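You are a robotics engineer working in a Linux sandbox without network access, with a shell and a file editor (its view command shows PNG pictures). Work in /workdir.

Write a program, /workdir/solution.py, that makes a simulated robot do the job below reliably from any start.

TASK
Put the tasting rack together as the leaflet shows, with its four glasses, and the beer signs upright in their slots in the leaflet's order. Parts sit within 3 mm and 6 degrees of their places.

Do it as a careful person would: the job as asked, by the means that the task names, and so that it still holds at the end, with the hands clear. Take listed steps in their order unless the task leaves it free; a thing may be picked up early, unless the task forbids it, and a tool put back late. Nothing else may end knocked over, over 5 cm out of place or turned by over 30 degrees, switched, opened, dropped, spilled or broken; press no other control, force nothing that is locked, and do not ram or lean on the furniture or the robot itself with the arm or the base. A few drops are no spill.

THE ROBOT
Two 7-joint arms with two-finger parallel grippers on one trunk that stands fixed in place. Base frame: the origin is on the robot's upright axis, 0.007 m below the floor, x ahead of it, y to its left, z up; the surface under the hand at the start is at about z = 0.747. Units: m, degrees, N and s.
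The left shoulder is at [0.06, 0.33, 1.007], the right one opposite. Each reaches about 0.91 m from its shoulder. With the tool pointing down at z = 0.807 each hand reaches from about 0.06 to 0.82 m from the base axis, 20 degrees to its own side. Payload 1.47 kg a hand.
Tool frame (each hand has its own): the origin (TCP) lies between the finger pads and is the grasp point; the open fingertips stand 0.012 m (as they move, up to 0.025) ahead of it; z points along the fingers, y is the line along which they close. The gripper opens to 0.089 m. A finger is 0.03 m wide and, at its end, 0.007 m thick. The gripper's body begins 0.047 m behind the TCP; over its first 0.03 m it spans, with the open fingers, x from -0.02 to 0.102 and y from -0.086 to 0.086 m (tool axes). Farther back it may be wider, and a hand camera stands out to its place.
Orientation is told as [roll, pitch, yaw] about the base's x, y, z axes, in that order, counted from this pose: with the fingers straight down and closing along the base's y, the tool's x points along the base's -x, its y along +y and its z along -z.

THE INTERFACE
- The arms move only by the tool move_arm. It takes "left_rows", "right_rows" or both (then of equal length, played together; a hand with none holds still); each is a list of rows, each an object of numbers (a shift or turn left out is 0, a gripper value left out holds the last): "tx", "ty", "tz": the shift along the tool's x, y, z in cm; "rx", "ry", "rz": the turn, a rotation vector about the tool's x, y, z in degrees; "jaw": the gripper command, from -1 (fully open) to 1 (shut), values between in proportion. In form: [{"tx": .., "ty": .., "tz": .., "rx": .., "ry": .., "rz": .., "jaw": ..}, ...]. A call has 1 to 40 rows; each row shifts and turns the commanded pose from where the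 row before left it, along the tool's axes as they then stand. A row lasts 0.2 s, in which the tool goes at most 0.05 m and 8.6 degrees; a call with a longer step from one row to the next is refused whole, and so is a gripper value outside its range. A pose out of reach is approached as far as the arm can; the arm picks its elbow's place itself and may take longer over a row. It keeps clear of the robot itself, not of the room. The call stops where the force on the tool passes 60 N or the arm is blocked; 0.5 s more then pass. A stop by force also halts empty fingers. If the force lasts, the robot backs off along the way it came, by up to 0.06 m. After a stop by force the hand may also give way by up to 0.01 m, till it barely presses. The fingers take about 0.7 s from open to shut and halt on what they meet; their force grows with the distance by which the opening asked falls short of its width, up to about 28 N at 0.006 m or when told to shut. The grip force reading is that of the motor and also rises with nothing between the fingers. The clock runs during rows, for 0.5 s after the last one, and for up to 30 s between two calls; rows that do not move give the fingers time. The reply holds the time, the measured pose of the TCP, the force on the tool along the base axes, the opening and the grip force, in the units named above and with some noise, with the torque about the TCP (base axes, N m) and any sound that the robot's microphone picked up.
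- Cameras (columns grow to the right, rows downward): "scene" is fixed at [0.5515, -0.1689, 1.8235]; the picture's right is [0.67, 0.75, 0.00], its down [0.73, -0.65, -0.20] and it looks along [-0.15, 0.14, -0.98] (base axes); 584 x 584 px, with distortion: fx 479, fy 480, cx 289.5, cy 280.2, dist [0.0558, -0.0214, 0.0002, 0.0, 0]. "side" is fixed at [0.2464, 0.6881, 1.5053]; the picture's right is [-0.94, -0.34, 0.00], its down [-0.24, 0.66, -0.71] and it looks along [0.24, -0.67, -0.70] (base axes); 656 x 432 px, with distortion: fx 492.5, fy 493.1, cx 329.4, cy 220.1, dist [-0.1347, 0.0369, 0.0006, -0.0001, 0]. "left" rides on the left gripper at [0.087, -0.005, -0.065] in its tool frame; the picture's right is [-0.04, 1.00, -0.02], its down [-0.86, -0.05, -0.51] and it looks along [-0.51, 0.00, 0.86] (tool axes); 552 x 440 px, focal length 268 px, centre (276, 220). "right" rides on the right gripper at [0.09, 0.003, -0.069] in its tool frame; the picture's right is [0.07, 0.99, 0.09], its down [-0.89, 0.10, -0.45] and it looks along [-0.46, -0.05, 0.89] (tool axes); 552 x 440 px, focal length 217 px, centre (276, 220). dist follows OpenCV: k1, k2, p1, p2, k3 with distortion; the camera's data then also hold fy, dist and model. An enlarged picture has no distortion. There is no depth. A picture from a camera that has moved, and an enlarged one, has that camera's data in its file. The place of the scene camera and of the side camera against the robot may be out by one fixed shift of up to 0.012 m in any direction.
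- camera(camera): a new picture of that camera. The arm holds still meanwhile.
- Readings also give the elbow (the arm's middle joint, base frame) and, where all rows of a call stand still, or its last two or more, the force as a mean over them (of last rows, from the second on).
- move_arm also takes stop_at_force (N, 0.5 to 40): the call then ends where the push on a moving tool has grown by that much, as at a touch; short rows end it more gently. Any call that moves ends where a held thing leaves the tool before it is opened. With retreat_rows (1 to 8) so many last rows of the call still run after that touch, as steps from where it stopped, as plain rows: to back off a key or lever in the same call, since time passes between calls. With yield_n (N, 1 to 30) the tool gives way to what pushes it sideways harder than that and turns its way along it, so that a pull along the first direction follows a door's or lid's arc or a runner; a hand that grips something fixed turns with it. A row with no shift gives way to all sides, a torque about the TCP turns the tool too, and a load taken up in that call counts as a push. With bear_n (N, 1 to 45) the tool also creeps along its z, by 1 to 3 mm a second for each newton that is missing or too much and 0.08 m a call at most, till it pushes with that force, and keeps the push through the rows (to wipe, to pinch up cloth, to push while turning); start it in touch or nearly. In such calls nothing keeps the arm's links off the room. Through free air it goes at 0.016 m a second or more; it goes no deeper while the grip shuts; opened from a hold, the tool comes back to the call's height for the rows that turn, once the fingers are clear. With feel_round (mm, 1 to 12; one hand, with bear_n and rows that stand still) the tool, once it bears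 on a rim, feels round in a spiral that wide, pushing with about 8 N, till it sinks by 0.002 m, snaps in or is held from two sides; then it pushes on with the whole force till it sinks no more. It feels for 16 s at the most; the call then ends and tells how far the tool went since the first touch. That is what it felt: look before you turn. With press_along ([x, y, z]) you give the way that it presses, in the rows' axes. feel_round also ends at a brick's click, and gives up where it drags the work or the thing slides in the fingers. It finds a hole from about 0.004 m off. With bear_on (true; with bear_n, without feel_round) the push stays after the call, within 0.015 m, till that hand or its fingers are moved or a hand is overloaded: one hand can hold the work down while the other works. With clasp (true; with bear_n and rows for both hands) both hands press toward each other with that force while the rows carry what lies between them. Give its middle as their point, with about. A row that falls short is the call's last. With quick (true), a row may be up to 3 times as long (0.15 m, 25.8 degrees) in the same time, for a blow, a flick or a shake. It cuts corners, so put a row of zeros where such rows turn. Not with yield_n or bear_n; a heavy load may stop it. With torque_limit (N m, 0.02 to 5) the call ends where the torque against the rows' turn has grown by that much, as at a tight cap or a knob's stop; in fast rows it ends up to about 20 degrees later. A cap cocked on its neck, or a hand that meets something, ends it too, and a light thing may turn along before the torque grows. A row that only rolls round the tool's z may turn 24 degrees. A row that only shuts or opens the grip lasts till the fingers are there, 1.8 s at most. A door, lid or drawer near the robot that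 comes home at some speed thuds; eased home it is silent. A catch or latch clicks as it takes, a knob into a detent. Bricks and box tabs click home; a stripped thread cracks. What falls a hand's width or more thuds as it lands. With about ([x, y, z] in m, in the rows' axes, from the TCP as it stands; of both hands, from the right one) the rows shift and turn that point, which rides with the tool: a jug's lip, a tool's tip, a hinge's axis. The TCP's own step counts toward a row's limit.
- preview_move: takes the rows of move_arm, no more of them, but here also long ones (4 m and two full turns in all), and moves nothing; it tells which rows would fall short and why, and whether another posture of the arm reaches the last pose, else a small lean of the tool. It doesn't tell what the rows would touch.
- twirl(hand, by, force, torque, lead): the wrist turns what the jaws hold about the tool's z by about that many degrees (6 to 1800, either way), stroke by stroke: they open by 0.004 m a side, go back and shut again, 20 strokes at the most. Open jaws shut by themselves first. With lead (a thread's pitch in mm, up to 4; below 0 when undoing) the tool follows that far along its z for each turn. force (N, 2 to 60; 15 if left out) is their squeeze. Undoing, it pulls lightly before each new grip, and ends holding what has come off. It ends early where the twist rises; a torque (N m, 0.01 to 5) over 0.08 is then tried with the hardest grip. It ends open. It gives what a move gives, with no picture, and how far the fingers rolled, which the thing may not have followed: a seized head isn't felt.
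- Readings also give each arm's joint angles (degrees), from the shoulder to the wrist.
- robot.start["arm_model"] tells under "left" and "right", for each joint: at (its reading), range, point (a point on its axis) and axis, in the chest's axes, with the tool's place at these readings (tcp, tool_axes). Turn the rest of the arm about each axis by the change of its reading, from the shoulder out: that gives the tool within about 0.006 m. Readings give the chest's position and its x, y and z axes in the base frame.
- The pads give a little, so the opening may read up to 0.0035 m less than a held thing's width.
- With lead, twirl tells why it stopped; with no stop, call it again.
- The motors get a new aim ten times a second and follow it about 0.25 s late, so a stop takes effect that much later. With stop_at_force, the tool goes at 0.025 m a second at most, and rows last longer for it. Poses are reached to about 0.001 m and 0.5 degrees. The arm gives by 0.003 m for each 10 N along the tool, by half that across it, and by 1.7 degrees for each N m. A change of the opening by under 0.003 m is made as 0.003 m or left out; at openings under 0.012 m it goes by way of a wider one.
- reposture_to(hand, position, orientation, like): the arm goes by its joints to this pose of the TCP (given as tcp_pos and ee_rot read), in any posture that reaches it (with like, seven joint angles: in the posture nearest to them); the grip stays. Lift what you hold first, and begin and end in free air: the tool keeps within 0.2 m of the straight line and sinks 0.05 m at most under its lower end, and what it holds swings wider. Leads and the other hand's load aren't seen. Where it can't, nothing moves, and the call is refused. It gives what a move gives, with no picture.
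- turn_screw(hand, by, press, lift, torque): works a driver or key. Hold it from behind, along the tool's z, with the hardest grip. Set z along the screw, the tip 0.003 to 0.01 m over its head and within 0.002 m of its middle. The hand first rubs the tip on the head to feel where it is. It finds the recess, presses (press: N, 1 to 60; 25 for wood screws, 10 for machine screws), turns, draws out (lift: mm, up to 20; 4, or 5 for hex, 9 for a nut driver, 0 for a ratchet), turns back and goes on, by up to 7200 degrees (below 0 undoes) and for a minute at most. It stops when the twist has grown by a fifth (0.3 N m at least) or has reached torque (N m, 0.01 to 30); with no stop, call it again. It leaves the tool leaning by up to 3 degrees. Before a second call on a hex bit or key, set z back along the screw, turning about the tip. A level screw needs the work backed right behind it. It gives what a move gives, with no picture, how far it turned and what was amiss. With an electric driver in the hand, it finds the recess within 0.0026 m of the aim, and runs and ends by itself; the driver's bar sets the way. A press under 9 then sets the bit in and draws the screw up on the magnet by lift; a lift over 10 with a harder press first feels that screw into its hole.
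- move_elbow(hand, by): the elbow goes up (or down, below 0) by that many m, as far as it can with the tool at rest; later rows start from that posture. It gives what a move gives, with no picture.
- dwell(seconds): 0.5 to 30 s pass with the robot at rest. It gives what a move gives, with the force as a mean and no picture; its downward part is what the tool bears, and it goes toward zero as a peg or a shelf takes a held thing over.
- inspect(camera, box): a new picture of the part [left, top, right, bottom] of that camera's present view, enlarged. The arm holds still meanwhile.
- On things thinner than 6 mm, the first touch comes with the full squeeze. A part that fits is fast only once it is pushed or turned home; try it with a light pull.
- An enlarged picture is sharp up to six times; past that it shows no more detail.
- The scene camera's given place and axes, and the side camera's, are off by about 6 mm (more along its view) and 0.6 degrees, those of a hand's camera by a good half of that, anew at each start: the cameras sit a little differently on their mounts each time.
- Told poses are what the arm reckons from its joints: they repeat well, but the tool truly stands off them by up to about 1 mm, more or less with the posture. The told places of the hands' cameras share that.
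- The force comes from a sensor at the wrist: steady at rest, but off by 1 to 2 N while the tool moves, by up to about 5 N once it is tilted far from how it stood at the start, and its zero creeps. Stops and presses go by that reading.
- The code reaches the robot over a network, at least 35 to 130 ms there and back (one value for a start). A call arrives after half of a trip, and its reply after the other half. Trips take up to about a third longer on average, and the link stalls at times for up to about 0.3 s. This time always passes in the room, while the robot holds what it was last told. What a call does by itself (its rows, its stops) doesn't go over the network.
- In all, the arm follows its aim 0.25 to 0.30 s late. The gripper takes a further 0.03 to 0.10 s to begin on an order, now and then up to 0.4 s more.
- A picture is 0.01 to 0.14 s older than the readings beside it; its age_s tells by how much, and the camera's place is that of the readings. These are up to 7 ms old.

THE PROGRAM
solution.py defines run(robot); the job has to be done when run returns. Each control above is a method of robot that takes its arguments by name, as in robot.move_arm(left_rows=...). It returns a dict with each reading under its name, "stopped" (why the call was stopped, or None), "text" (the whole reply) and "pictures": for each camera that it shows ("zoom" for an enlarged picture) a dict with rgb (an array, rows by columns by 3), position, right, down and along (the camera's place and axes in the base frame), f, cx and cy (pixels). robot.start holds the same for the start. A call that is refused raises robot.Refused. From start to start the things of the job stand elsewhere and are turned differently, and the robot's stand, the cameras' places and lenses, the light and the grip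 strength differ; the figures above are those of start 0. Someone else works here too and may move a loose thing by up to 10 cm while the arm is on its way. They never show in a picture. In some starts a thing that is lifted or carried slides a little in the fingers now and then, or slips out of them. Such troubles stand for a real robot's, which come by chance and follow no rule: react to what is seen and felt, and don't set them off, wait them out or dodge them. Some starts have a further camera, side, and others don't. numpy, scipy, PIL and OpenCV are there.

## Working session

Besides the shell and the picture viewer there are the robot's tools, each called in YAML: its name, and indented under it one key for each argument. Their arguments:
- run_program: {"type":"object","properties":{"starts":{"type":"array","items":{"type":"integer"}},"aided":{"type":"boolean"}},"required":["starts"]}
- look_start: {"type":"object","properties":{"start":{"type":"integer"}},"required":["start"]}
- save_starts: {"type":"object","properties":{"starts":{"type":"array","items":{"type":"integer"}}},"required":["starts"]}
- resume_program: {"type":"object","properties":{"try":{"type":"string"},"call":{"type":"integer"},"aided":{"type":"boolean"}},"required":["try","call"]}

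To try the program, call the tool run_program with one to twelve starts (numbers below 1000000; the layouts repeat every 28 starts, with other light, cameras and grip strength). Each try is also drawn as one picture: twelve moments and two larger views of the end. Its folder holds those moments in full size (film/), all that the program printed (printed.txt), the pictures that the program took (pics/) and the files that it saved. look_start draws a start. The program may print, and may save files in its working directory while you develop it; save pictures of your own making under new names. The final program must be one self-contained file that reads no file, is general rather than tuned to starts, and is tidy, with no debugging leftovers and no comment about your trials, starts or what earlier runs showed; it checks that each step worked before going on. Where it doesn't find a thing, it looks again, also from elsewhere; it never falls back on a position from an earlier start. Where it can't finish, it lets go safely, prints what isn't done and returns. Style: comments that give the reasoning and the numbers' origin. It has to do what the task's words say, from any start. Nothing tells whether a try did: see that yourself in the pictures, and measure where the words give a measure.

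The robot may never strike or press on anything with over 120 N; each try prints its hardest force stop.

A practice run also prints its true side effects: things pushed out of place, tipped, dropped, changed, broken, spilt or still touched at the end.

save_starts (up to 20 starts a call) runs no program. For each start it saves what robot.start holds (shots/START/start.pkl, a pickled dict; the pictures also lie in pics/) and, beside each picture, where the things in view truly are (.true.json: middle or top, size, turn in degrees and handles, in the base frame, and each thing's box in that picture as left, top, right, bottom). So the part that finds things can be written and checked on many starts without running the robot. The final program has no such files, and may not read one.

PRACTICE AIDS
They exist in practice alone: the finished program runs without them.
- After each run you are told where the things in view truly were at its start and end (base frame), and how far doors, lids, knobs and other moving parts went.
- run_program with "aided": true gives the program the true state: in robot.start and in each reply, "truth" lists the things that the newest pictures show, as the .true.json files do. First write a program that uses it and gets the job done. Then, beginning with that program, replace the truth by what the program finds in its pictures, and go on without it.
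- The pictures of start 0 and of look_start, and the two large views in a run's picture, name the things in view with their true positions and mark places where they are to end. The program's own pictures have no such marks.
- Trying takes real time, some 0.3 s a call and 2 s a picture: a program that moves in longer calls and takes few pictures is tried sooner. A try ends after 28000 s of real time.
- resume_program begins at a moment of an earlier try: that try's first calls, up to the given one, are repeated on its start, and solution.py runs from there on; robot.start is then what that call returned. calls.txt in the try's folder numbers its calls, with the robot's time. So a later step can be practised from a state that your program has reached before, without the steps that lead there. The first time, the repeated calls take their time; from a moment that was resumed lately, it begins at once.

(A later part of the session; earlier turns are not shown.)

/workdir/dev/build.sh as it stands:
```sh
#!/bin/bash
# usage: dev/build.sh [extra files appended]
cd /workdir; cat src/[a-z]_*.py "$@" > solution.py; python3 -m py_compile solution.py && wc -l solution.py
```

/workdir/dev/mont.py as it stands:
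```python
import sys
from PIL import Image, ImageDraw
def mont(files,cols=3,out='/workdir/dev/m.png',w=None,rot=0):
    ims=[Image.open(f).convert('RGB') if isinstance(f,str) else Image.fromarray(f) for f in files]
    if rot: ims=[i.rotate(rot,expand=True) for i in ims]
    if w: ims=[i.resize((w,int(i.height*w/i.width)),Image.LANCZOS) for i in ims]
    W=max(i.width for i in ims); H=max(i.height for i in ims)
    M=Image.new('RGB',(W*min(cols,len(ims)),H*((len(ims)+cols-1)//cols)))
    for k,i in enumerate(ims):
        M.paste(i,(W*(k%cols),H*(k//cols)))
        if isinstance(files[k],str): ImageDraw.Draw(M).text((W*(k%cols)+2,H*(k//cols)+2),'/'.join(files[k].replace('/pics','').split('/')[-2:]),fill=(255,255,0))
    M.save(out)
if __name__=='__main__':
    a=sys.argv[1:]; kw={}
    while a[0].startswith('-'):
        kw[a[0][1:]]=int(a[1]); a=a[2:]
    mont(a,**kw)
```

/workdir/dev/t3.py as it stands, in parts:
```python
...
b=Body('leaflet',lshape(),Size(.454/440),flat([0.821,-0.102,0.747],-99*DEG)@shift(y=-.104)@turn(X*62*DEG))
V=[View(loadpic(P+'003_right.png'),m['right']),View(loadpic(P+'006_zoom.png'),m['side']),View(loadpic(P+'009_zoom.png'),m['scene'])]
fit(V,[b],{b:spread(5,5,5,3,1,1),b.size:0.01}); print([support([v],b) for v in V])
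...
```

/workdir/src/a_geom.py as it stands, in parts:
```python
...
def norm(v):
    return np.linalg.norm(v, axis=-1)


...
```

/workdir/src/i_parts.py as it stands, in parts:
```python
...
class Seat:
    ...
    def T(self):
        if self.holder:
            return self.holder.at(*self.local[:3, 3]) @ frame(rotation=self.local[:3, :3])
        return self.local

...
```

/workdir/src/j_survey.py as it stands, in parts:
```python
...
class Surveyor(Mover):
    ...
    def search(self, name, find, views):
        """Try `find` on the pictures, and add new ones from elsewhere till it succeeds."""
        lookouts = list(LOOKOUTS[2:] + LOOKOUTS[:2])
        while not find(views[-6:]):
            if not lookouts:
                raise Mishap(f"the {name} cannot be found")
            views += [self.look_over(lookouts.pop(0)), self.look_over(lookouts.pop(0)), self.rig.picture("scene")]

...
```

View /workdir/dev/m.png

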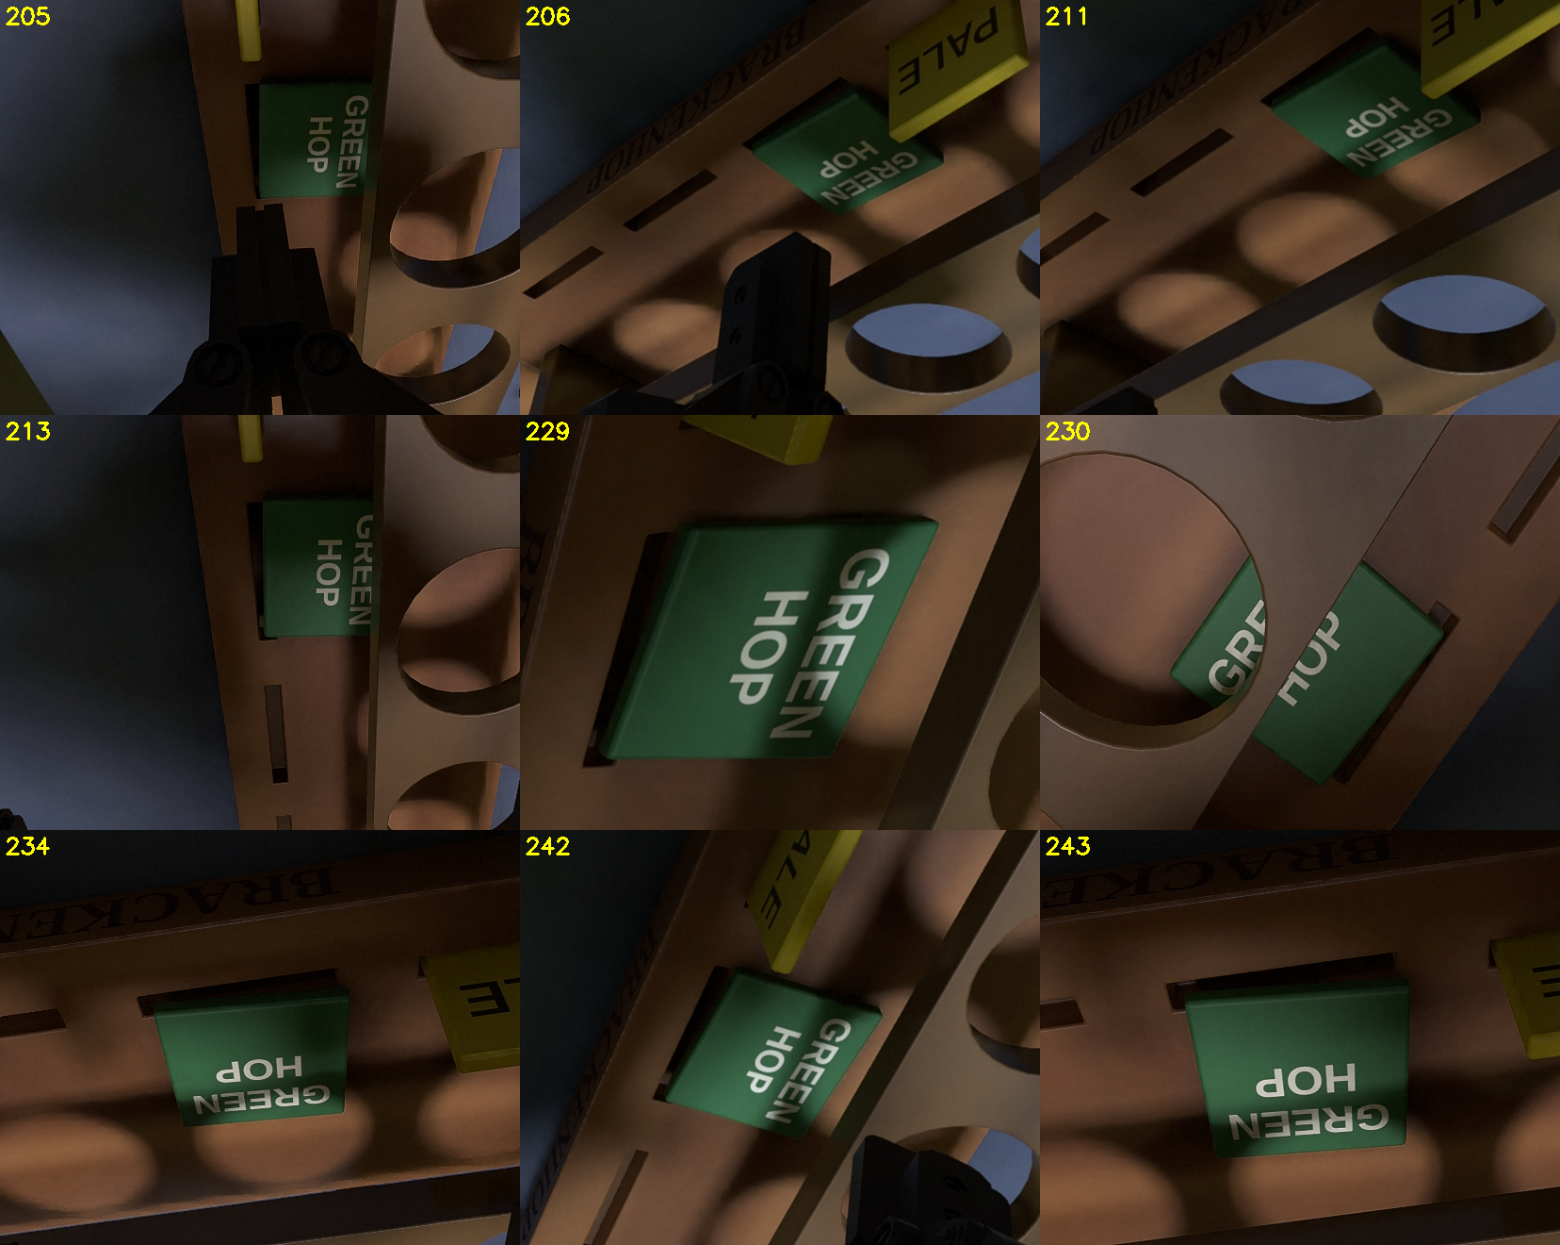

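View /workdir/runs/031_start287/film.png

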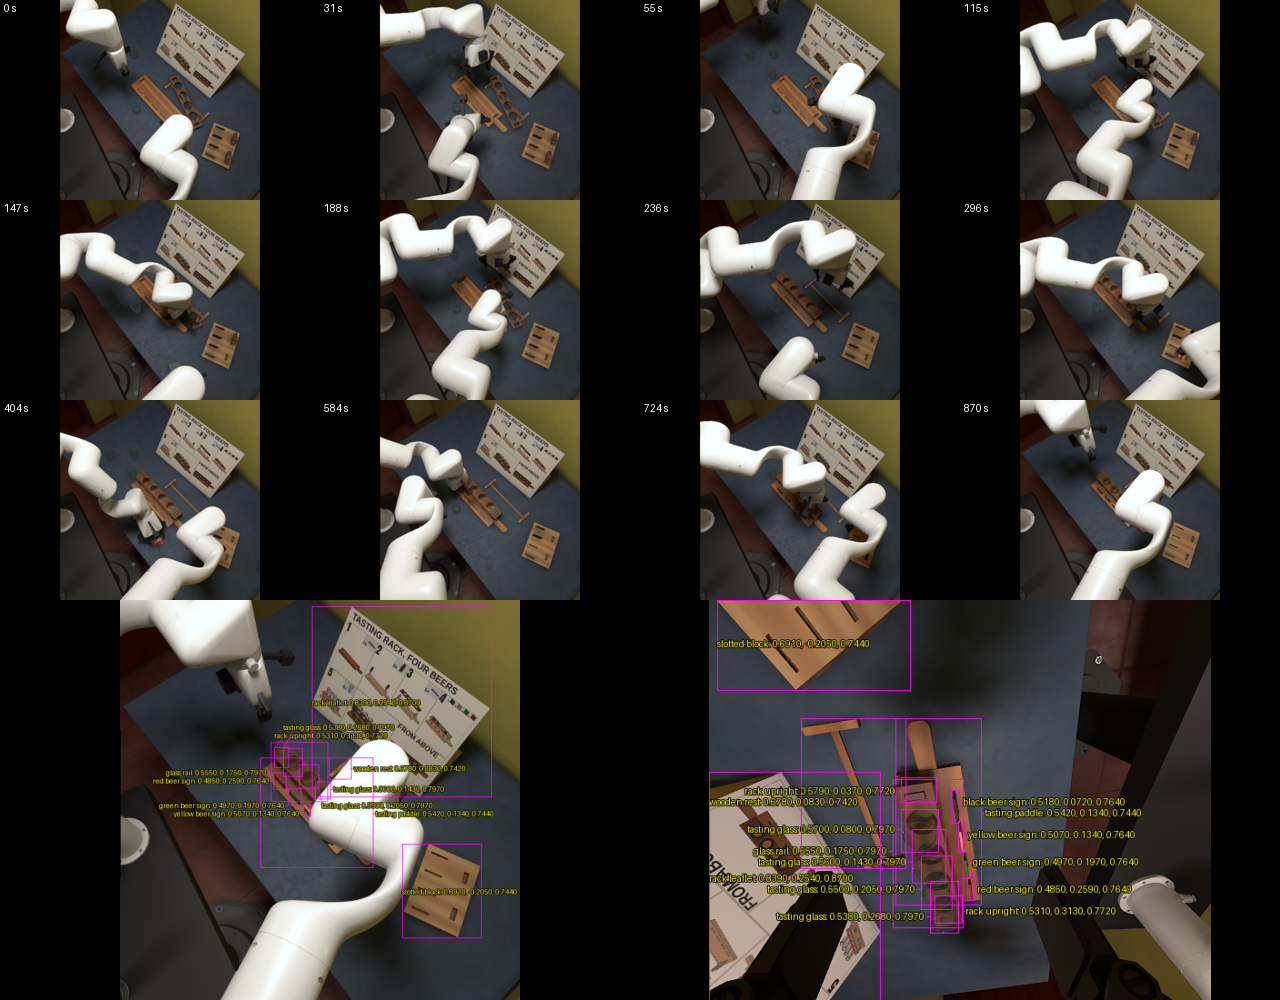

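```bash
cd /workdir && cat dev/drop.py dev/lib.py dev/v.sh dev/d.sh dev/ed.py; cat dev/t22.py | head -40; dev/build.sh dev/dbg.py
```

```text
# practice only: open the fingers once during the first carry of each chosen part
DROPS=dict(upright=0,rail=1,sign=0,glass=3)
DROPPED=set()
_roam=Mover.roam
def roam(J,arm,path,width):
    p=arm.load
    if p is None or p in DROPPED or DROPS[p.name]<=0 or len(path)<6: return _roam(J,arm,path,width)
    DROPPED.add(p); DROPS[p.name]-=1
    rng=np.random.default_rng(int(abs(arm.tool[0,3])*1e5)+ST['n'])
    k=int(rng.integers(2,min(len(path),10))); path=path+[path[-1]]*3; rows=[]
    for i,pose in enumerate(path[:min(k+3,40)]):
        step=six_of(inverse(arm.command)@pose)*np.repeat([100,1/DEG],3); rows.append(dict(zip(ROW_KEYS,step.tolist()))); arm.command=pose
    for r in rows[-3:]: r['jaw']=float(np.clip(1-2*(arm.width+0.02)/OPEN,-1,1))
    arm.update(arm.robot.move_arm(**{arm.side+'_rows':rows})); arm.load=None; arm.command=arm.tool
    log('DROP',p.name,k,'of',len(path)-3,p.T[:3,3])
    raise Mishap('dropped on purpose')
Mover.roam=roam
_ia=Assembler.install_all
def install_all(J,places):
    places=list(places)
    try: _ia(J,places)
    except Mishap:
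        if places[0][0].name!='sign' or DROPS['glass']<=0: raise
    if places[0][0].name=='sign' and DROPS['glass']<=0: raise Mishap('end of the drop test')
Assembler.install_all=install_all
wrapm(Assembler,'install',None,lambda J,c,r,p,*a,**k: log('INSTALLED',p.name,r))
import glob,pickle,sys,json,time
sys.path.insert(0,'/workdir/dev')
from mont import mont
from summ import truth
from rect import loadpic
for _f in sorted(glob.glob('/workdir/src/[a-z]_*.py')): exec(compile(open(_f).read(),_f,'exec'))
np.set_printoptions(precision=4,suppress=True,linewidth=160)
def draw(view,bodies,others=(),gam=0.7,up=1):
    im=(255*(view.rgb/255.)**gam).astype(np.uint8)
    if up>1: im=cv2.resize(im,None,fx=up,fy=up,interpolation=cv2.INTER_CUBIC)
    for b in bodies:
        e=Edges(view,b,[*bodies,*others],12)
        for p,m in zip(e.pixels,e.matched()):
            q=((p+0.5)*up-0.5)*16
            cv2.circle(im,(int(q[0]),int(q[1])),18,(0,255,0) if m else (255,0,0),-1,cv2.LINE_AA,4)
    return im
def mmdeg(T):
    s=six_of(T); return np.round(np.r_[s[:3]/MM,s[3:]/DEG],2)
def tool_of(r,h): return frame(r[h+'_tcp_pos'],Rotation.from_euler('xyz',r[h+'_ee_rot'],degrees=True).as_matrix())@FINGERS_DOWN
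def start_views(s,cams=('left','right','scene')):
    d=pickle.load(open(f'/workdir/shots/{s}/start.pkl','rb')); V=[]
    for c in cams:
        scr=[]
        for h in ('left','right'):
            T=tool_of(d,h); S=np.array(d['arm_model'][h]['point'][0])+d['chest position']
            scr+=finger_boxes(T,OPEN)+palm_boxes(T)+([] if h==c else camera_boxes(T)+Posture(S,T,np.array(d[h+'_elbow'])).boxes())
        V.append(View(d['pictures'][c],Error(),screens=scr))
    return V
def unpack(p,mounts):
    T=p['told']; pic=dict(rgb=p['rgb'],position=T[:3,3],right=T[:3,0],down=T[:3,1],along=T[:3,2],f=p['focal'][0],fy=p['focal'][1],cx=p['centre'][0]+.5,cy=p['centre'][1]+.5,dist=p['dist'])
    v=View(pic,mounts[p['cam']],Error(p['wobble']),p['screens']); v.cam=p['cam']; return v
class _R: Refused=Exception; start=pickle.load(open('/workdir/shots/0/start.pkl','rb'))
def bodies_of(J): return [J.leaflet,J.paddle,J.block,J.rest,J.rail,*J.uprights,*J.signs,*J.glasses]
def rundir(n): return sorted(glob.glob('/workdir/runs/%03d_*'%int(n) if '_' not in str(n) else '/workdir/runs/%03d_start%s'%(int(n.split('_')[0]),n.split('_')[1])))[0]
def recs(n): return pickle.load(open(rundir(n)+'/rec.pkl','rb'))
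def restore(r):
    J=Assembler(_R); B=bodies_of(J); J.size.mm=r['size']; J.leaflet.size.mm=r['lsize']; J.table=r['table']; J.table_z=r['table_z']
    for b,T in zip(B,r['T']): b.T=T
    J.known=[b for b,k in zip(B,r['known']) if k]
    for c,T in r['mounts'].items(): J.rig.mounts[c].T=T
    V=[unpack(dict(p,rgb=cv2.imdecode(p['rgb'],1)),J.rig.mounts) for p in r['views']]
    return J,V,(B[r['part']] if 'part' in r else None)
#!/bin/bash
awk -v a=$2 -v b=$3 '$1>=a && $1<=b' runs/$1/log.txt | sed -E "s/array//g; s/ +/ /g; s/ M \[[^]]*\]//; s/spin.*gap -?[0-9]+//; s/\[\(\[.*//; s/'stop_at_force': //; s/\(right hand\)|\(left hand\)//; s/the force on the tool //; s/', '/:/g" | cut -c1-${4:-135}
#!/bin/bash
grep -E "DROP|MISHAP|PLAN.*RELAY|INSTALLED.*False|FOUND|fallen#|blocked|Trace" runs/$1/log.txt | grep -v "on purpose" | sed -E 's/array//g; s/ +/ /g; s/, /,/g' | cut -c1-${2:-150}
def sub(name,*pairs):
    import glob
    p=glob.glob(f'/workdir/src/{name}_*.py')[0] if len(name)==1 else name
    s=open(p).read()
    for a,b in zip(pairs[::2],pairs[1::2]):
        if isinstance(a,tuple):
            i=s.index(a[0]); j=s.index(a[1],i+1) if a[1] else len(s); s=s[:i]+b+s[j:]
        else:
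            assert s.count(a)==1,(name,s.count(a),a); s=s.replace(a,b)
    open(p,'w').write(s)
exec(open('/workdir/dev/lib.py').read())
R=recs('28_69'); k=[i for i,r in enumerate(R) if r['tag']=='measure'][0]
J,V,part=restore(R[k])
for v in V:
    a=J.rig.arms[v.cam]; a.tool=a.command=v.told@inverse(J.rig.brackets[v.cam]); 
    a.tool=a.command=tool_pose({'left':(0.428,-0.222,0.823),'right':(0.661,-0.178,1.06)}[v.cam],yaw_of(a.tool@FINGERS_DOWN)); a.posture=Posture(a.shoulder,a.tool); print(v.cam,a.tool[:3,3],a.posture.spin/DEG)
a=J.rig.arms['left']; a.width=0.012; a.load=part; part.T=shift(z=0.02)@part.T; a.in_hand=inverse(a.tool)@part.T
goal=tool_pose((0.519,0.353,0.834),a.bearing(np.array([0.519,0.353,0.8]))+176*DEG)
path=J.route(a,goal)
for p in path[:14]: print(p[:3,3].round(3),round(Posture(a.shoulder,p).gap(a.other.posture)/MM),end=' | ')
print()
take=shift(z=0.023)@a.command; a.load=None
a.tool=a.command=tool_pose((0.45,0.3,1.03),np.pi); a.posture=Posture(a.shoulder,a.tool)
J.untwist=lambda *a,**k:None
def roam(arm,path,w): p=Posture(arm.shoulder,path[-1]); print('->',path[-1][:3,3],p.spin/DEG,J.wall_room(p),J.strain(arm,path[-1]))
J.roam=roam
high=[J.raised(a,p,J.table_z+0.2) for p in (take,goal)]
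st=[a.command,take,*high,goal]; busy=[p for x,y in zip(st,st[1:]) for p in a.sweep(x,y)]+a.sweep(take,goal)
t=time.time(); J.watch(a.other,ring(goal[:3,3]-0.05*Z,0.03),busy); print(time.time()-t,len(busy))
r=a.other; P=[Posture(a.shoulder,p) for p in busy[::2]]; out=[]
for x,y,z,s in itertools.product(np.arange(0.3,0.8,0.05),np.arange(-0.45,-0.1,0.04),(0.2,0.28,0.4,0.5),(90,180,270)):
    T=tool_pose((x,y,J.table_z+z),r.bearing(np.array([x,y,0]))+s*DEG); c=J.strain(r,T)
    if c<20 and J.passes(r,[T],P): out.append((round(c,1),round(x,2),round(y,2),z,s))
print(np.array(sorted(out)[:12]))
2640 solution.py
```

run_program:
  starts: [283,287]
  aided: true

```text
start 283: the program ran to its end; ended at 512 s after 259 calls; force stops 0; side effects: none; picture: runs/032_start283/film.png
truly, at the start (base frame, m): tasting paddle middle [0.512, 0.086, 0.751], turned -100.0 degrees; rack upright middle [0.509, -0.377, 0.782], turned 100.0 degrees; rack upright middle [0.615, -0.359, 0.782], turned 100.0 degrees; glass rail middle [0.643, 0.06, 0.76], turned 82.0 degrees; tasting glass middle [0.47, 0.426, 0.79], turned -142.0 degrees; tasting glass middle [0.666, 0.393, 0.79], turned -121.0 degrees; tasting glass middle [0.799, 0.213, 0.79], turned 56.0 degrees; tasting glass middle [0.866, 0.368, 0.79], turned -154.0 degrees; yellow beer sign middle [0.63, -0.27, 0.773], turned 100.0 degrees; green beer sign middle [0.465, -0.298, 0.773], turned 100.0 degrees; red beer sign middle [0.52, -0.288, 0.773], turned -80.0 degrees; black beer sign middle [0.575, -0.279, 0.773], turned -80.0 degrees; slotted block middle [0.554, -0.321, 0.751], turned -80.0 degrees; wooden rest middle [0.654, 0.043, 0.747], turned -87.0 degrees; rack leaflet middle [0.861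, -0.075, 0.885], turned -96.0 degrees
truly, at the end (base frame, m): tasting paddle middle [0.512, 0.086, 0.751], turned -99.0 degrees; rack upright middle [0.566, 0.279, 0.782], turned -100.0 degrees; rack upright middle [0.514, -0.03, 0.782], turned 81.0 degrees; glass rail middle [0.541, 0.125, 0.81], turned 80.0 degrees; tasting glass middle [0.559, 0.228, 0.81], turned -152.0 degrees; tasting glass middle [0.523, 0.019, 0.81], turned -130.0 degrees; tasting glass middle [0.535, 0.09, 0.81], turned 106.0 degrees; tasting glass middle [0.547, 0.16, 0.81], turned -73.0 degrees; yellow beer sign middle [0.498, 0.239, 0.773], turned -99.0 degrees; green beer sign middle [0.486, 0.17, 0.773], turned 80.0 degrees; red beer sign middle [0.475, 0.1, 0.773], turned -100.0 degrees; black beer sign middle [0.463, 0.03, 0.773], turned -99.0 degrees; wooden rest middle [0.654, 0.043, 0.747], turned -87.0 degrees; rack leaflet middle [0.861, -0.075, 0.885], turned -96.0 degrees; slotted block middle [0.554, -0.321, 0.751], turned -81.0 degrees
The rack is complete.
OK brgy u[(0.5), (0.5)] r[(1.1)] s[(0.4), (0.4), (1.2), (0.6)] g[(1.5), (1.3), (1.6), (1.9)]

start 287: the program ran to its end; ended at 517 s after 267 calls; force stops 0; side effects: none; picture: runs/032_start287/film.png
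truly, at the start (base frame, m): tasting paddle middle [0.542, 0.134, 0.744], turned -80.0 degrees; rack upright middle [0.673, -0.269, 0.772], turned 123.0 degrees; rack upright middle [0.753, -0.216, 0.772], turned 123.0 degrees; glass rail middle [0.667, 0.081, 0.754], turned 81.0 degrees; tasting glass middle [0.451, 0.544, 0.78], turned -91.0 degrees; tasting glass middle [0.571, 0.482, 0.78], turned -173.0 degrees; tasting glass middle [0.419, 0.173, 0.78], turned 168.0 degrees; tasting glass middle [0.499, 0.368, 0.78], turned 23.0 degrees; red beer sign middle [0.65, -0.192, 0.764], turned 123.0 degrees; green beer sign middle [0.608, -0.219, 0.764], turned 123.0 degrees; yellow beer sign middle [0.733, -0.137, 0.764], turned -57.0 degrees; black beer sign middle [0.692, -0.164, 0.764], turned -57.0 degrees; slotted block middle [0.689, -0.206, 0.744], turned -57.0 degrees; wooden rest middle [0.678, 0.083, 0.742], turned -80.0 degrees; rack leaflet middle [0.839, 0.254, 0.87], turned -76.0 degrees
truly, at the end (base frame, m): tasting paddle middle [0.543, 0.134, 0.744], turned -80.0 degrees; rack upright middle [0.531, 0.313, 0.772], turned 100.0 degrees; rack upright middle [0.58, 0.037, 0.772], turned 100.0 degrees; glass rail middle [0.556, 0.175, 0.797], turned 100.0 degrees; tasting glass middle [0.539, 0.268, 0.797], turned -80.0 degrees; tasting glass middle [0.56, 0.143, 0.797], turned -162.0 degrees; tasting glass middle [0.572, 0.082, 0.797], turned 179.0 degrees; tasting glass middle [0.55, 0.205, 0.797], turned 34.0 degrees; red beer sign middle [0.486, 0.26, 0.764], turned 100.0 degrees; green beer sign middle [0.496, 0.197, 0.764], turned 100.0 degrees; yellow beer sign middle [0.508, 0.135, 0.764], turned -80.0 degrees; black beer sign middle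 [0.518, 0.073, 0.764], turned -80.0 degrees; wooden rest middle [0.678, 0.083, 0.742], turned -80.0 degrees; slotted block middle [0.689, -0.207, 0.744], turned -56.0 degrees; rack leaflet middle [0.839, 0.254, 0.87], turned -76.0 degrees
The rack is complete.
OK bygr u[(0.6), (0.6)] r[(0.9)] s[(1.7), (0.8), (1.3), (1.0)] g[(0.6), (1.3), (1.2), (0.6)]
```

```bash
cd /workdir && ls runs/031_start287/pics | grep png | tr '\n' ' ' | sed 's/_zoom.png//g; s/.png//g'; echo; head -c 600 runs/031_start287/pics/131_zoom.json 2>/dev/null || true
```

```text
000_left 000_right 000_scene 000_side 007 011 013 016 018 021 025 030 032_left 036_right 037_scene 042 043 046 048 055 056 066 067 074 075 081 082 089 090 097 098 103 110 111 118 119 123 131 132 139 140 143_left 144_scene 148 160 161 163 164 165 169 170 171 174 175 176 177 178 179 183 184 186 187 191 203 208 209 219 220 221 224 225 232 233 234 238 245 246 253 254 256_left 257_scene 258 259 262 263 264 266 267 268 270 271 272 273 274 275 278 279 280 283 292 293 299 300 303 304 314 315 321 322 325 326 333 334 340 341 344 345 351 352 359 360 366 373 374 380 381 383 389 390 397 398 401 403 404 405 406 407 408 409 410 411 412 413 414 417 424 425 431 432 435 441 442 449 450 453 454 
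{"position": [0.5754, 0.0868, 0.9142], "right": [-0.9923, -0.0966, 0.078], "down": [-0.0472, 0.8749, 0.4821], "along": [-0.1148, 0.4747, -0.8727], "f": 227.9, "cx": 276.0, "cy": 220.0, "age_s": 0.05}
```

```bash
cd /workdir && P=runs/031_start287/pics; python3 dev/mont.py -cols 4 -w 380 $(for k in 160 183 191 203 208 219 224 232 238 245 253 254 270 278 283 292; do echo $P/${k}_zoom.png; done)
```

```text
(no output)
```

View /workdir/dev/m.png

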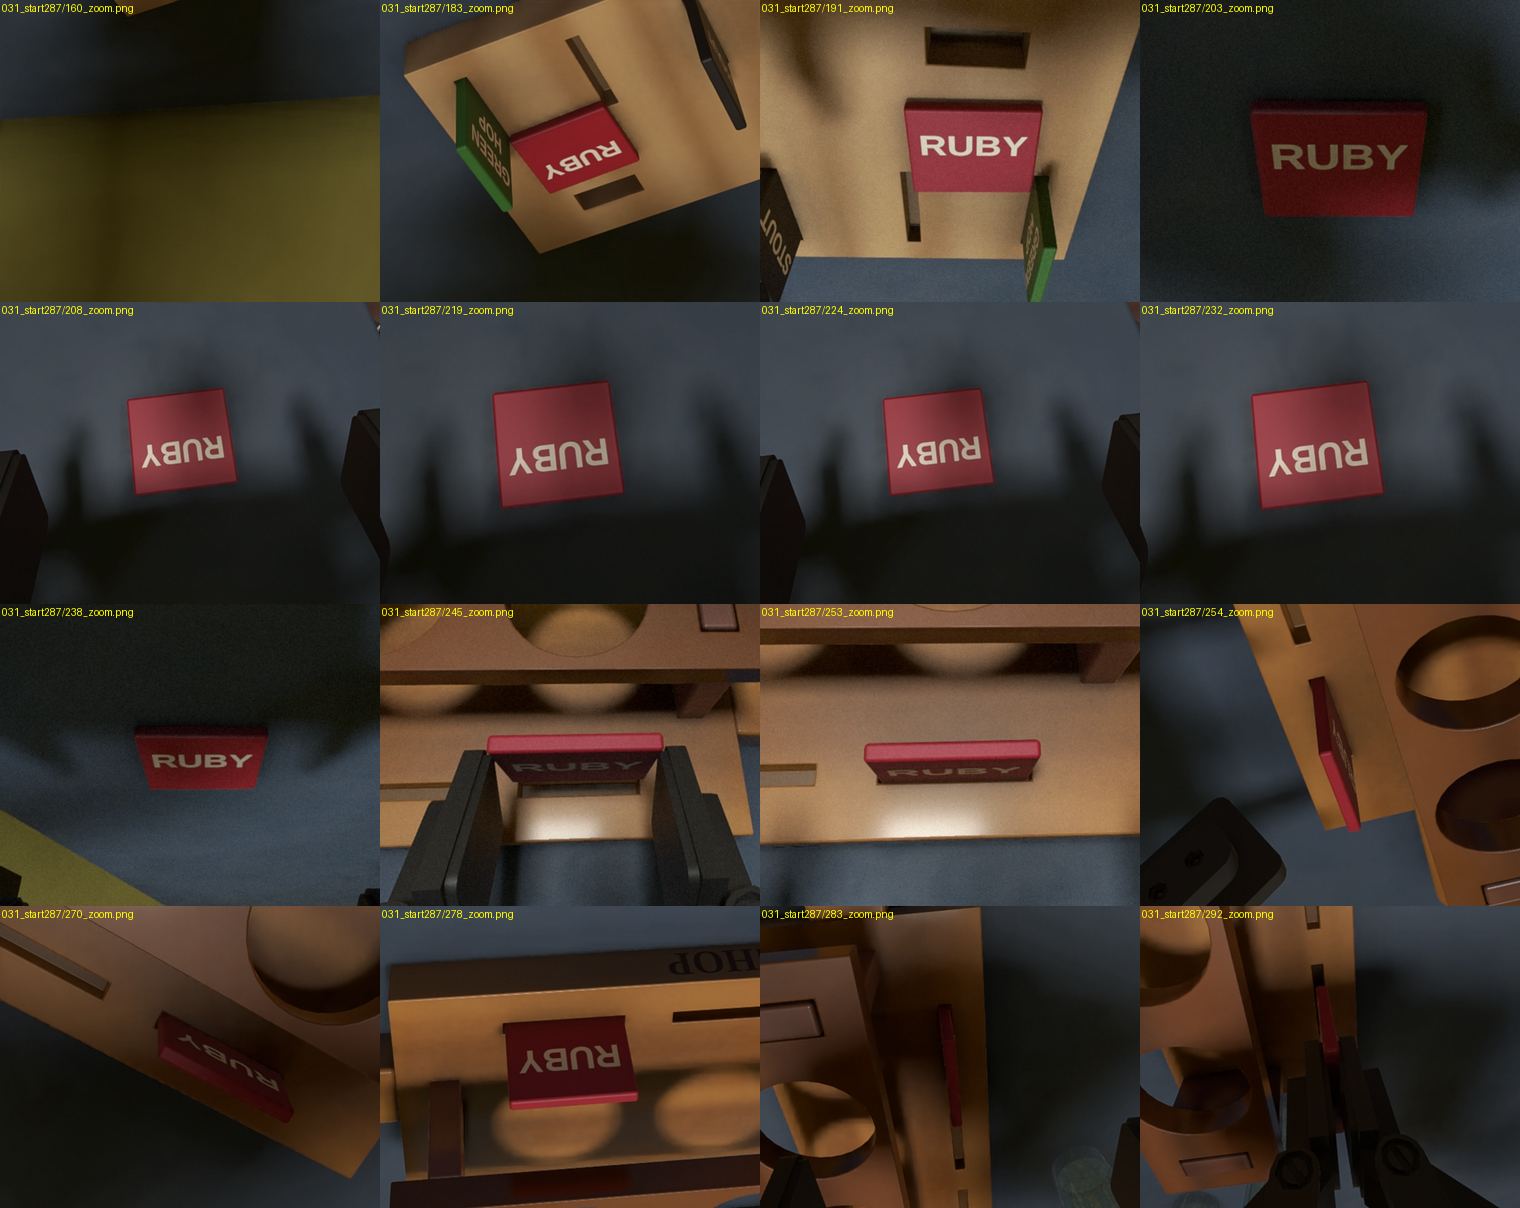

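```bash
cd /workdir && python3 - <<'E'
import os,re
L=[l.split() for l in open('runs/031_start287/calls.txt')]
pics=sorted(f for f in os.listdir('runs/031_start287/pics') if f.endswith('png') and not f.startswith('000'))
it=iter(pics); out=[]
for l in L:
    if l[-1] in('inspect','camera'): l.append(next(it)[:3])
    if l[0].isdigit() and 168<=int(l[0])<=228: out.append(' '.join(l).replace(' s ',' ').replace('move_arm','m'))
print(' | '.join(out))
E
cat > solution.py <<'E'
def run(robot):
    print(robot.start['text'][:1500])
E
```

```text
168 359.2 m | 169 362.0 m | 170 363.4 m | 171 365.2 m | 172 366.9 m | 173 366.9 inspect 203 | 174 383.3 reposture_to | 175 389.9 m | 176 396.0 m | 177 396.1 inspect 208 | 178 396.2 inspect 209 | 179 397.7 m | 180 401.7 m | 181 402.5 m | 182 404.0 m | 183 405.8 m | 184 407.4 m | 185 408.7 reposture_to | 186 410.2 reposture_to | 187 410.6 inspect 219 | 188 410.7 inspect 220 | 189 410.8 inspect 221 | 190 439.3 m | 191 439.4 inspect 224 | 192 439.5 inspect 225 | 193 441.0 m | 194 445.0 m | 195 445.8 m | 196 447.2 m | 197 449.1 m | 198 450.7 m | 199 451.3 inspect 232 | 200 451.4 inspect 233 | 201 451.5 inspect 234 | 202 483.0 m | 203 489.5 m | 204 489.6 inspect 238 | 205 491.1 m | 206 495.2 m | 207 496.0 m | 208 497.4 m | 209 498.8 m | 210 505.2 m | 211 505.5 inspect 245 | 212 505.6 inspect 246 | 213 507.9 m | 214 510.6 m | 215 512.4 m | 216 514.2 m | 217 515.8 m | 218 515.9 inspect 253 | 219 516.0 inspect 254 | 220 519.0 m | 221 519.1 camera 256 | 222 519.1 camera 257 | 223 521.2 inspect 258 | 224 521.3 inspect 259 | 225 525.0 m | 226 531.9 m | 227 531.9 inspect 262 | 228 532.0 inspect 263
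```

```bash
cd /workdir && cat > solution.py <<'E'
import numpy as np
from scipy.spatial.transform import Rotation
def run(robot):
    r=robot.start
    h=min(('left','right'),key=lambda h:r[h+'_tcp_pos'][2])
    def p(r): print(h,r['time'],r[h+'_tcp_pos'],r[h+'_ee_rot'],r[h+'_ft_force'],r[h+'_wrist_torque'],r[h+'_width'],r.get('stopped'))
    p(r); p(robot.dwell(seconds=0.5))
    R=Rotation.from_euler('xyz',r[h+'_ee_rot'],degrees=True).as_matrix()@np.diag([-1,1,-1])
    print(R[2])
    def row(dz): return dict(zip(('tx','ty','tz'),(R.T@[0,0,dz]).tolist()))
    p(robot.move_arm(**{h+'_rows':[row(0.3)]*2}))
    for k in range(4): p(robot.move_arm(**{h+'_rows':[row(-0.15),row(0)]}))
E
```

```text
(no output)
```

resume_program:
  try: "031_start287"
  call: 180

```text
start 287: the program ran to its end; ended at 408 s after 6 calls; force stops 0; side effects: the hand isn't clear of rack sign red; picture: runs/033_start287/film.png
truly, at the start (base frame, m): tasting paddle middle [0.542, 0.134, 0.744], turned -80.0 degrees; rack upright middle [0.673, -0.269, 0.772], turned 123.0 degrees; rack upright middle [0.753, -0.216, 0.772], turned 123.0 degrees; glass rail middle [0.667, 0.081, 0.754], turned 81.0 degrees; tasting glass middle [0.451, 0.544, 0.78], turned -91.0 degrees; tasting glass middle [0.571, 0.482, 0.78], turned -173.0 degrees; tasting glass middle [0.419, 0.173, 0.78], turned 168.0 degrees; tasting glass middle [0.499, 0.368, 0.78], turned 23.0 degrees; red beer sign middle [0.65, -0.192, 0.764], turned 123.0 degrees; green beer sign middle [0.608, -0.219, 0.764], turned 123.0 degrees; yellow beer sign middle [0.733, -0.137, 0.764], turned -57.0 degrees; black beer sign middle [0.692, -0.164, 0.764], turned -57.0 degrees; slotted block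 middle [0.689, -0.206, 0.744], turned -57.0 degrees; wooden rest middle [0.678, 0.083, 0.742], turned -80.0 degrees; rack leaflet middle [0.839, 0.254, 0.87], turned -76.0 degrees
truly, at the end (base frame, m): tasting paddle middle [0.542, 0.134, 0.744], turned -80.0 degrees; rack upright middle [0.531, 0.314, 0.772], turned 100.0 degrees; rack upright middle [0.578, 0.037, 0.772], turned 100.0 degrees; glass rail middle [0.555, 0.175, 0.797], turned 100.0 degrees; tasting glass middle [0.451, 0.544, 0.78], turned -91.0 degrees; tasting glass middle [0.571, 0.482, 0.78], turned -173.0 degrees; tasting glass middle [0.419, 0.173, 0.78], turned 168.0 degrees; tasting glass middle [0.499, 0.368, 0.78], turned 23.0 degrees; red beer sign middle [0.43, -0.028, 0.738], turned -1.0 degrees; green beer sign middle [0.607, -0.22, 0.764], turned 123.0 degrees; yellow beer sign middle [0.734, -0.137, 0.764], turned -57.0 degrees; black beer sign middle [0.692, -0.164, 0.764], turned -57.0 degrees; slotted block middle [0.69, -0.206, 0.744], turned -57.0 degrees; wooden rest middle [0.678, 0.083, 0.742], turned -80.0 degrees
left 401.7 [0.4295, -0.0106, 0.7638] [0.3, 44.9, 90.1] [0.1, -0.3, 0.7] [0.12, 0.02, 0.02] 0.0541 stopped in row 17 (left hand): the force on the tool changed by as much as was asked; the commanded pose now lies on the row's line, as far along as the tool got
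left 402.8 [0.4295, -0.0106, 0.7638] [0.3, 44.9, 90.1] [0.2, -0.2, 0.9] [0.11, 0.02, 0.01] 0.0541 None
[ 0.70587157  0.00370884 -0.70833013]
left 403.8 [0.4292, -0.0101, 0.7695] [0.3, 44.8, 90.1] [0.2, -0.3, 0.2] [0.09, 0.03, 0.01] 0.0541 None
left 404.8 [0.4291, -0.0102, 0.7682] [0.4, 44.9, 90.1] [0.2, -0.3, 0.2] [0.09, 0.03, 0.01] 0.0541 None
left 405.8 [0.429, -0.0102, 0.7662] [0.4, 44.9, 90.2] [0.3, -0.4, 0.3] [0.11, 0.05, -0.01] 0.0541 None
left 406.9 [0.4294, -0.0104, 0.7652] [0.4, 44.9, 90.1] [0.4, -0.4, 0.3] [0.11, 0.05, -0.02] 0.0541 None
left 407.9 [0.4294, -0.0104, 0.7639] [0.3, 44.9, 90.0] [-0.1, -0.1, 1.7] [0.11, 0.01, 0.0] 0.0541 None
```

```bash
cd /workdir && dev/build.sh && cat > dev/t23.py <<'E'
import glob,re,sys,numpy as np
rows=[]
for f in sorted(glob.glob('/workdir/runs/0*/log.txt')):
    if int(f.split('/')[-2][:3])<int(sys.argv[1]): continue
    plan=None
    for l in open(f):
        if 'PLAN' in l: plan=l; n=0; terr=None
        elif plan and 'measure#' in l and terr is None:
            m=re.search(r'\] \[([^\]]*)\]\s*$',l); terr=float(m.group(1).split()[2]) if m else np.nan
        elif plan and "stop_at_force" in l:
            if "stop_at_force': 3" in l:
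                e=np.array(re.search(r' e \[([^\]]*)\]',l).group(1).split(),float)
                k=re.search(r'PLAN (\w+) \S+ (\w+) w(\d+) \((\d+), (-?\d+)',plan).groups()
                rows.append((abs(90-abs(int(k[4]))),k[0][0],k[1][0],int(k[4]),round(np.linalg.norm(e)-7,1),terr,f.split('/')[-2][1:].replace('start','')))
            plan=None
for r in sorted(rows): print(*r,end=' | ')
E
python3 dev/t23.py 18
```

```text
2533 solution.py
0 s l 90 -1.5 -0.9 18_2 | 0 s r -90 -2.3 -0.6 26_45 | 0 s r -90 -1.2 -0.8 18_0 | 18 s l 72 -0.3 0.8 30_93 | 18 s r -108 -0.9 -0.2 18_0 | 36 s r 54 -0.1 -0.5 18_2 | 36 s r 54 0.3 0.4 18_23 | 36 s r 54 0.4 -0.7 18_2 | 36 u l 54 -0.5 -0.7 18_23 | 36 u r 54 -1.0 1.0 30_95 | 45 s l -45 0.9 1.1 30_93 | 45 s l -45 1.4 -0.6 18_23 | 45 s r -45 -0.1 0.3 27_49 | 45 s r -45 0.3 -0.3 30_125 | 45 s r -45 0.7 -1.2 26_45 | 45 u l -45 1.6 -2.1 18_0 | 54 s l -36 0.4 -0.4 18_2 | 54 s l -36 1.0 -1.2 18_1 | 54 s r -36 -0.2 0.3 30_125 | 54 s r -36 0.2 -0.0 18_0 | 54 s r -36 1.1 -0.8 18_0 | 54 s r -36 13.2 -0.4 26_45 | 54 u l -36 5.3 -5.8 18_23 | 54 u r -36 1.4 -0.5 18_1 | 
```

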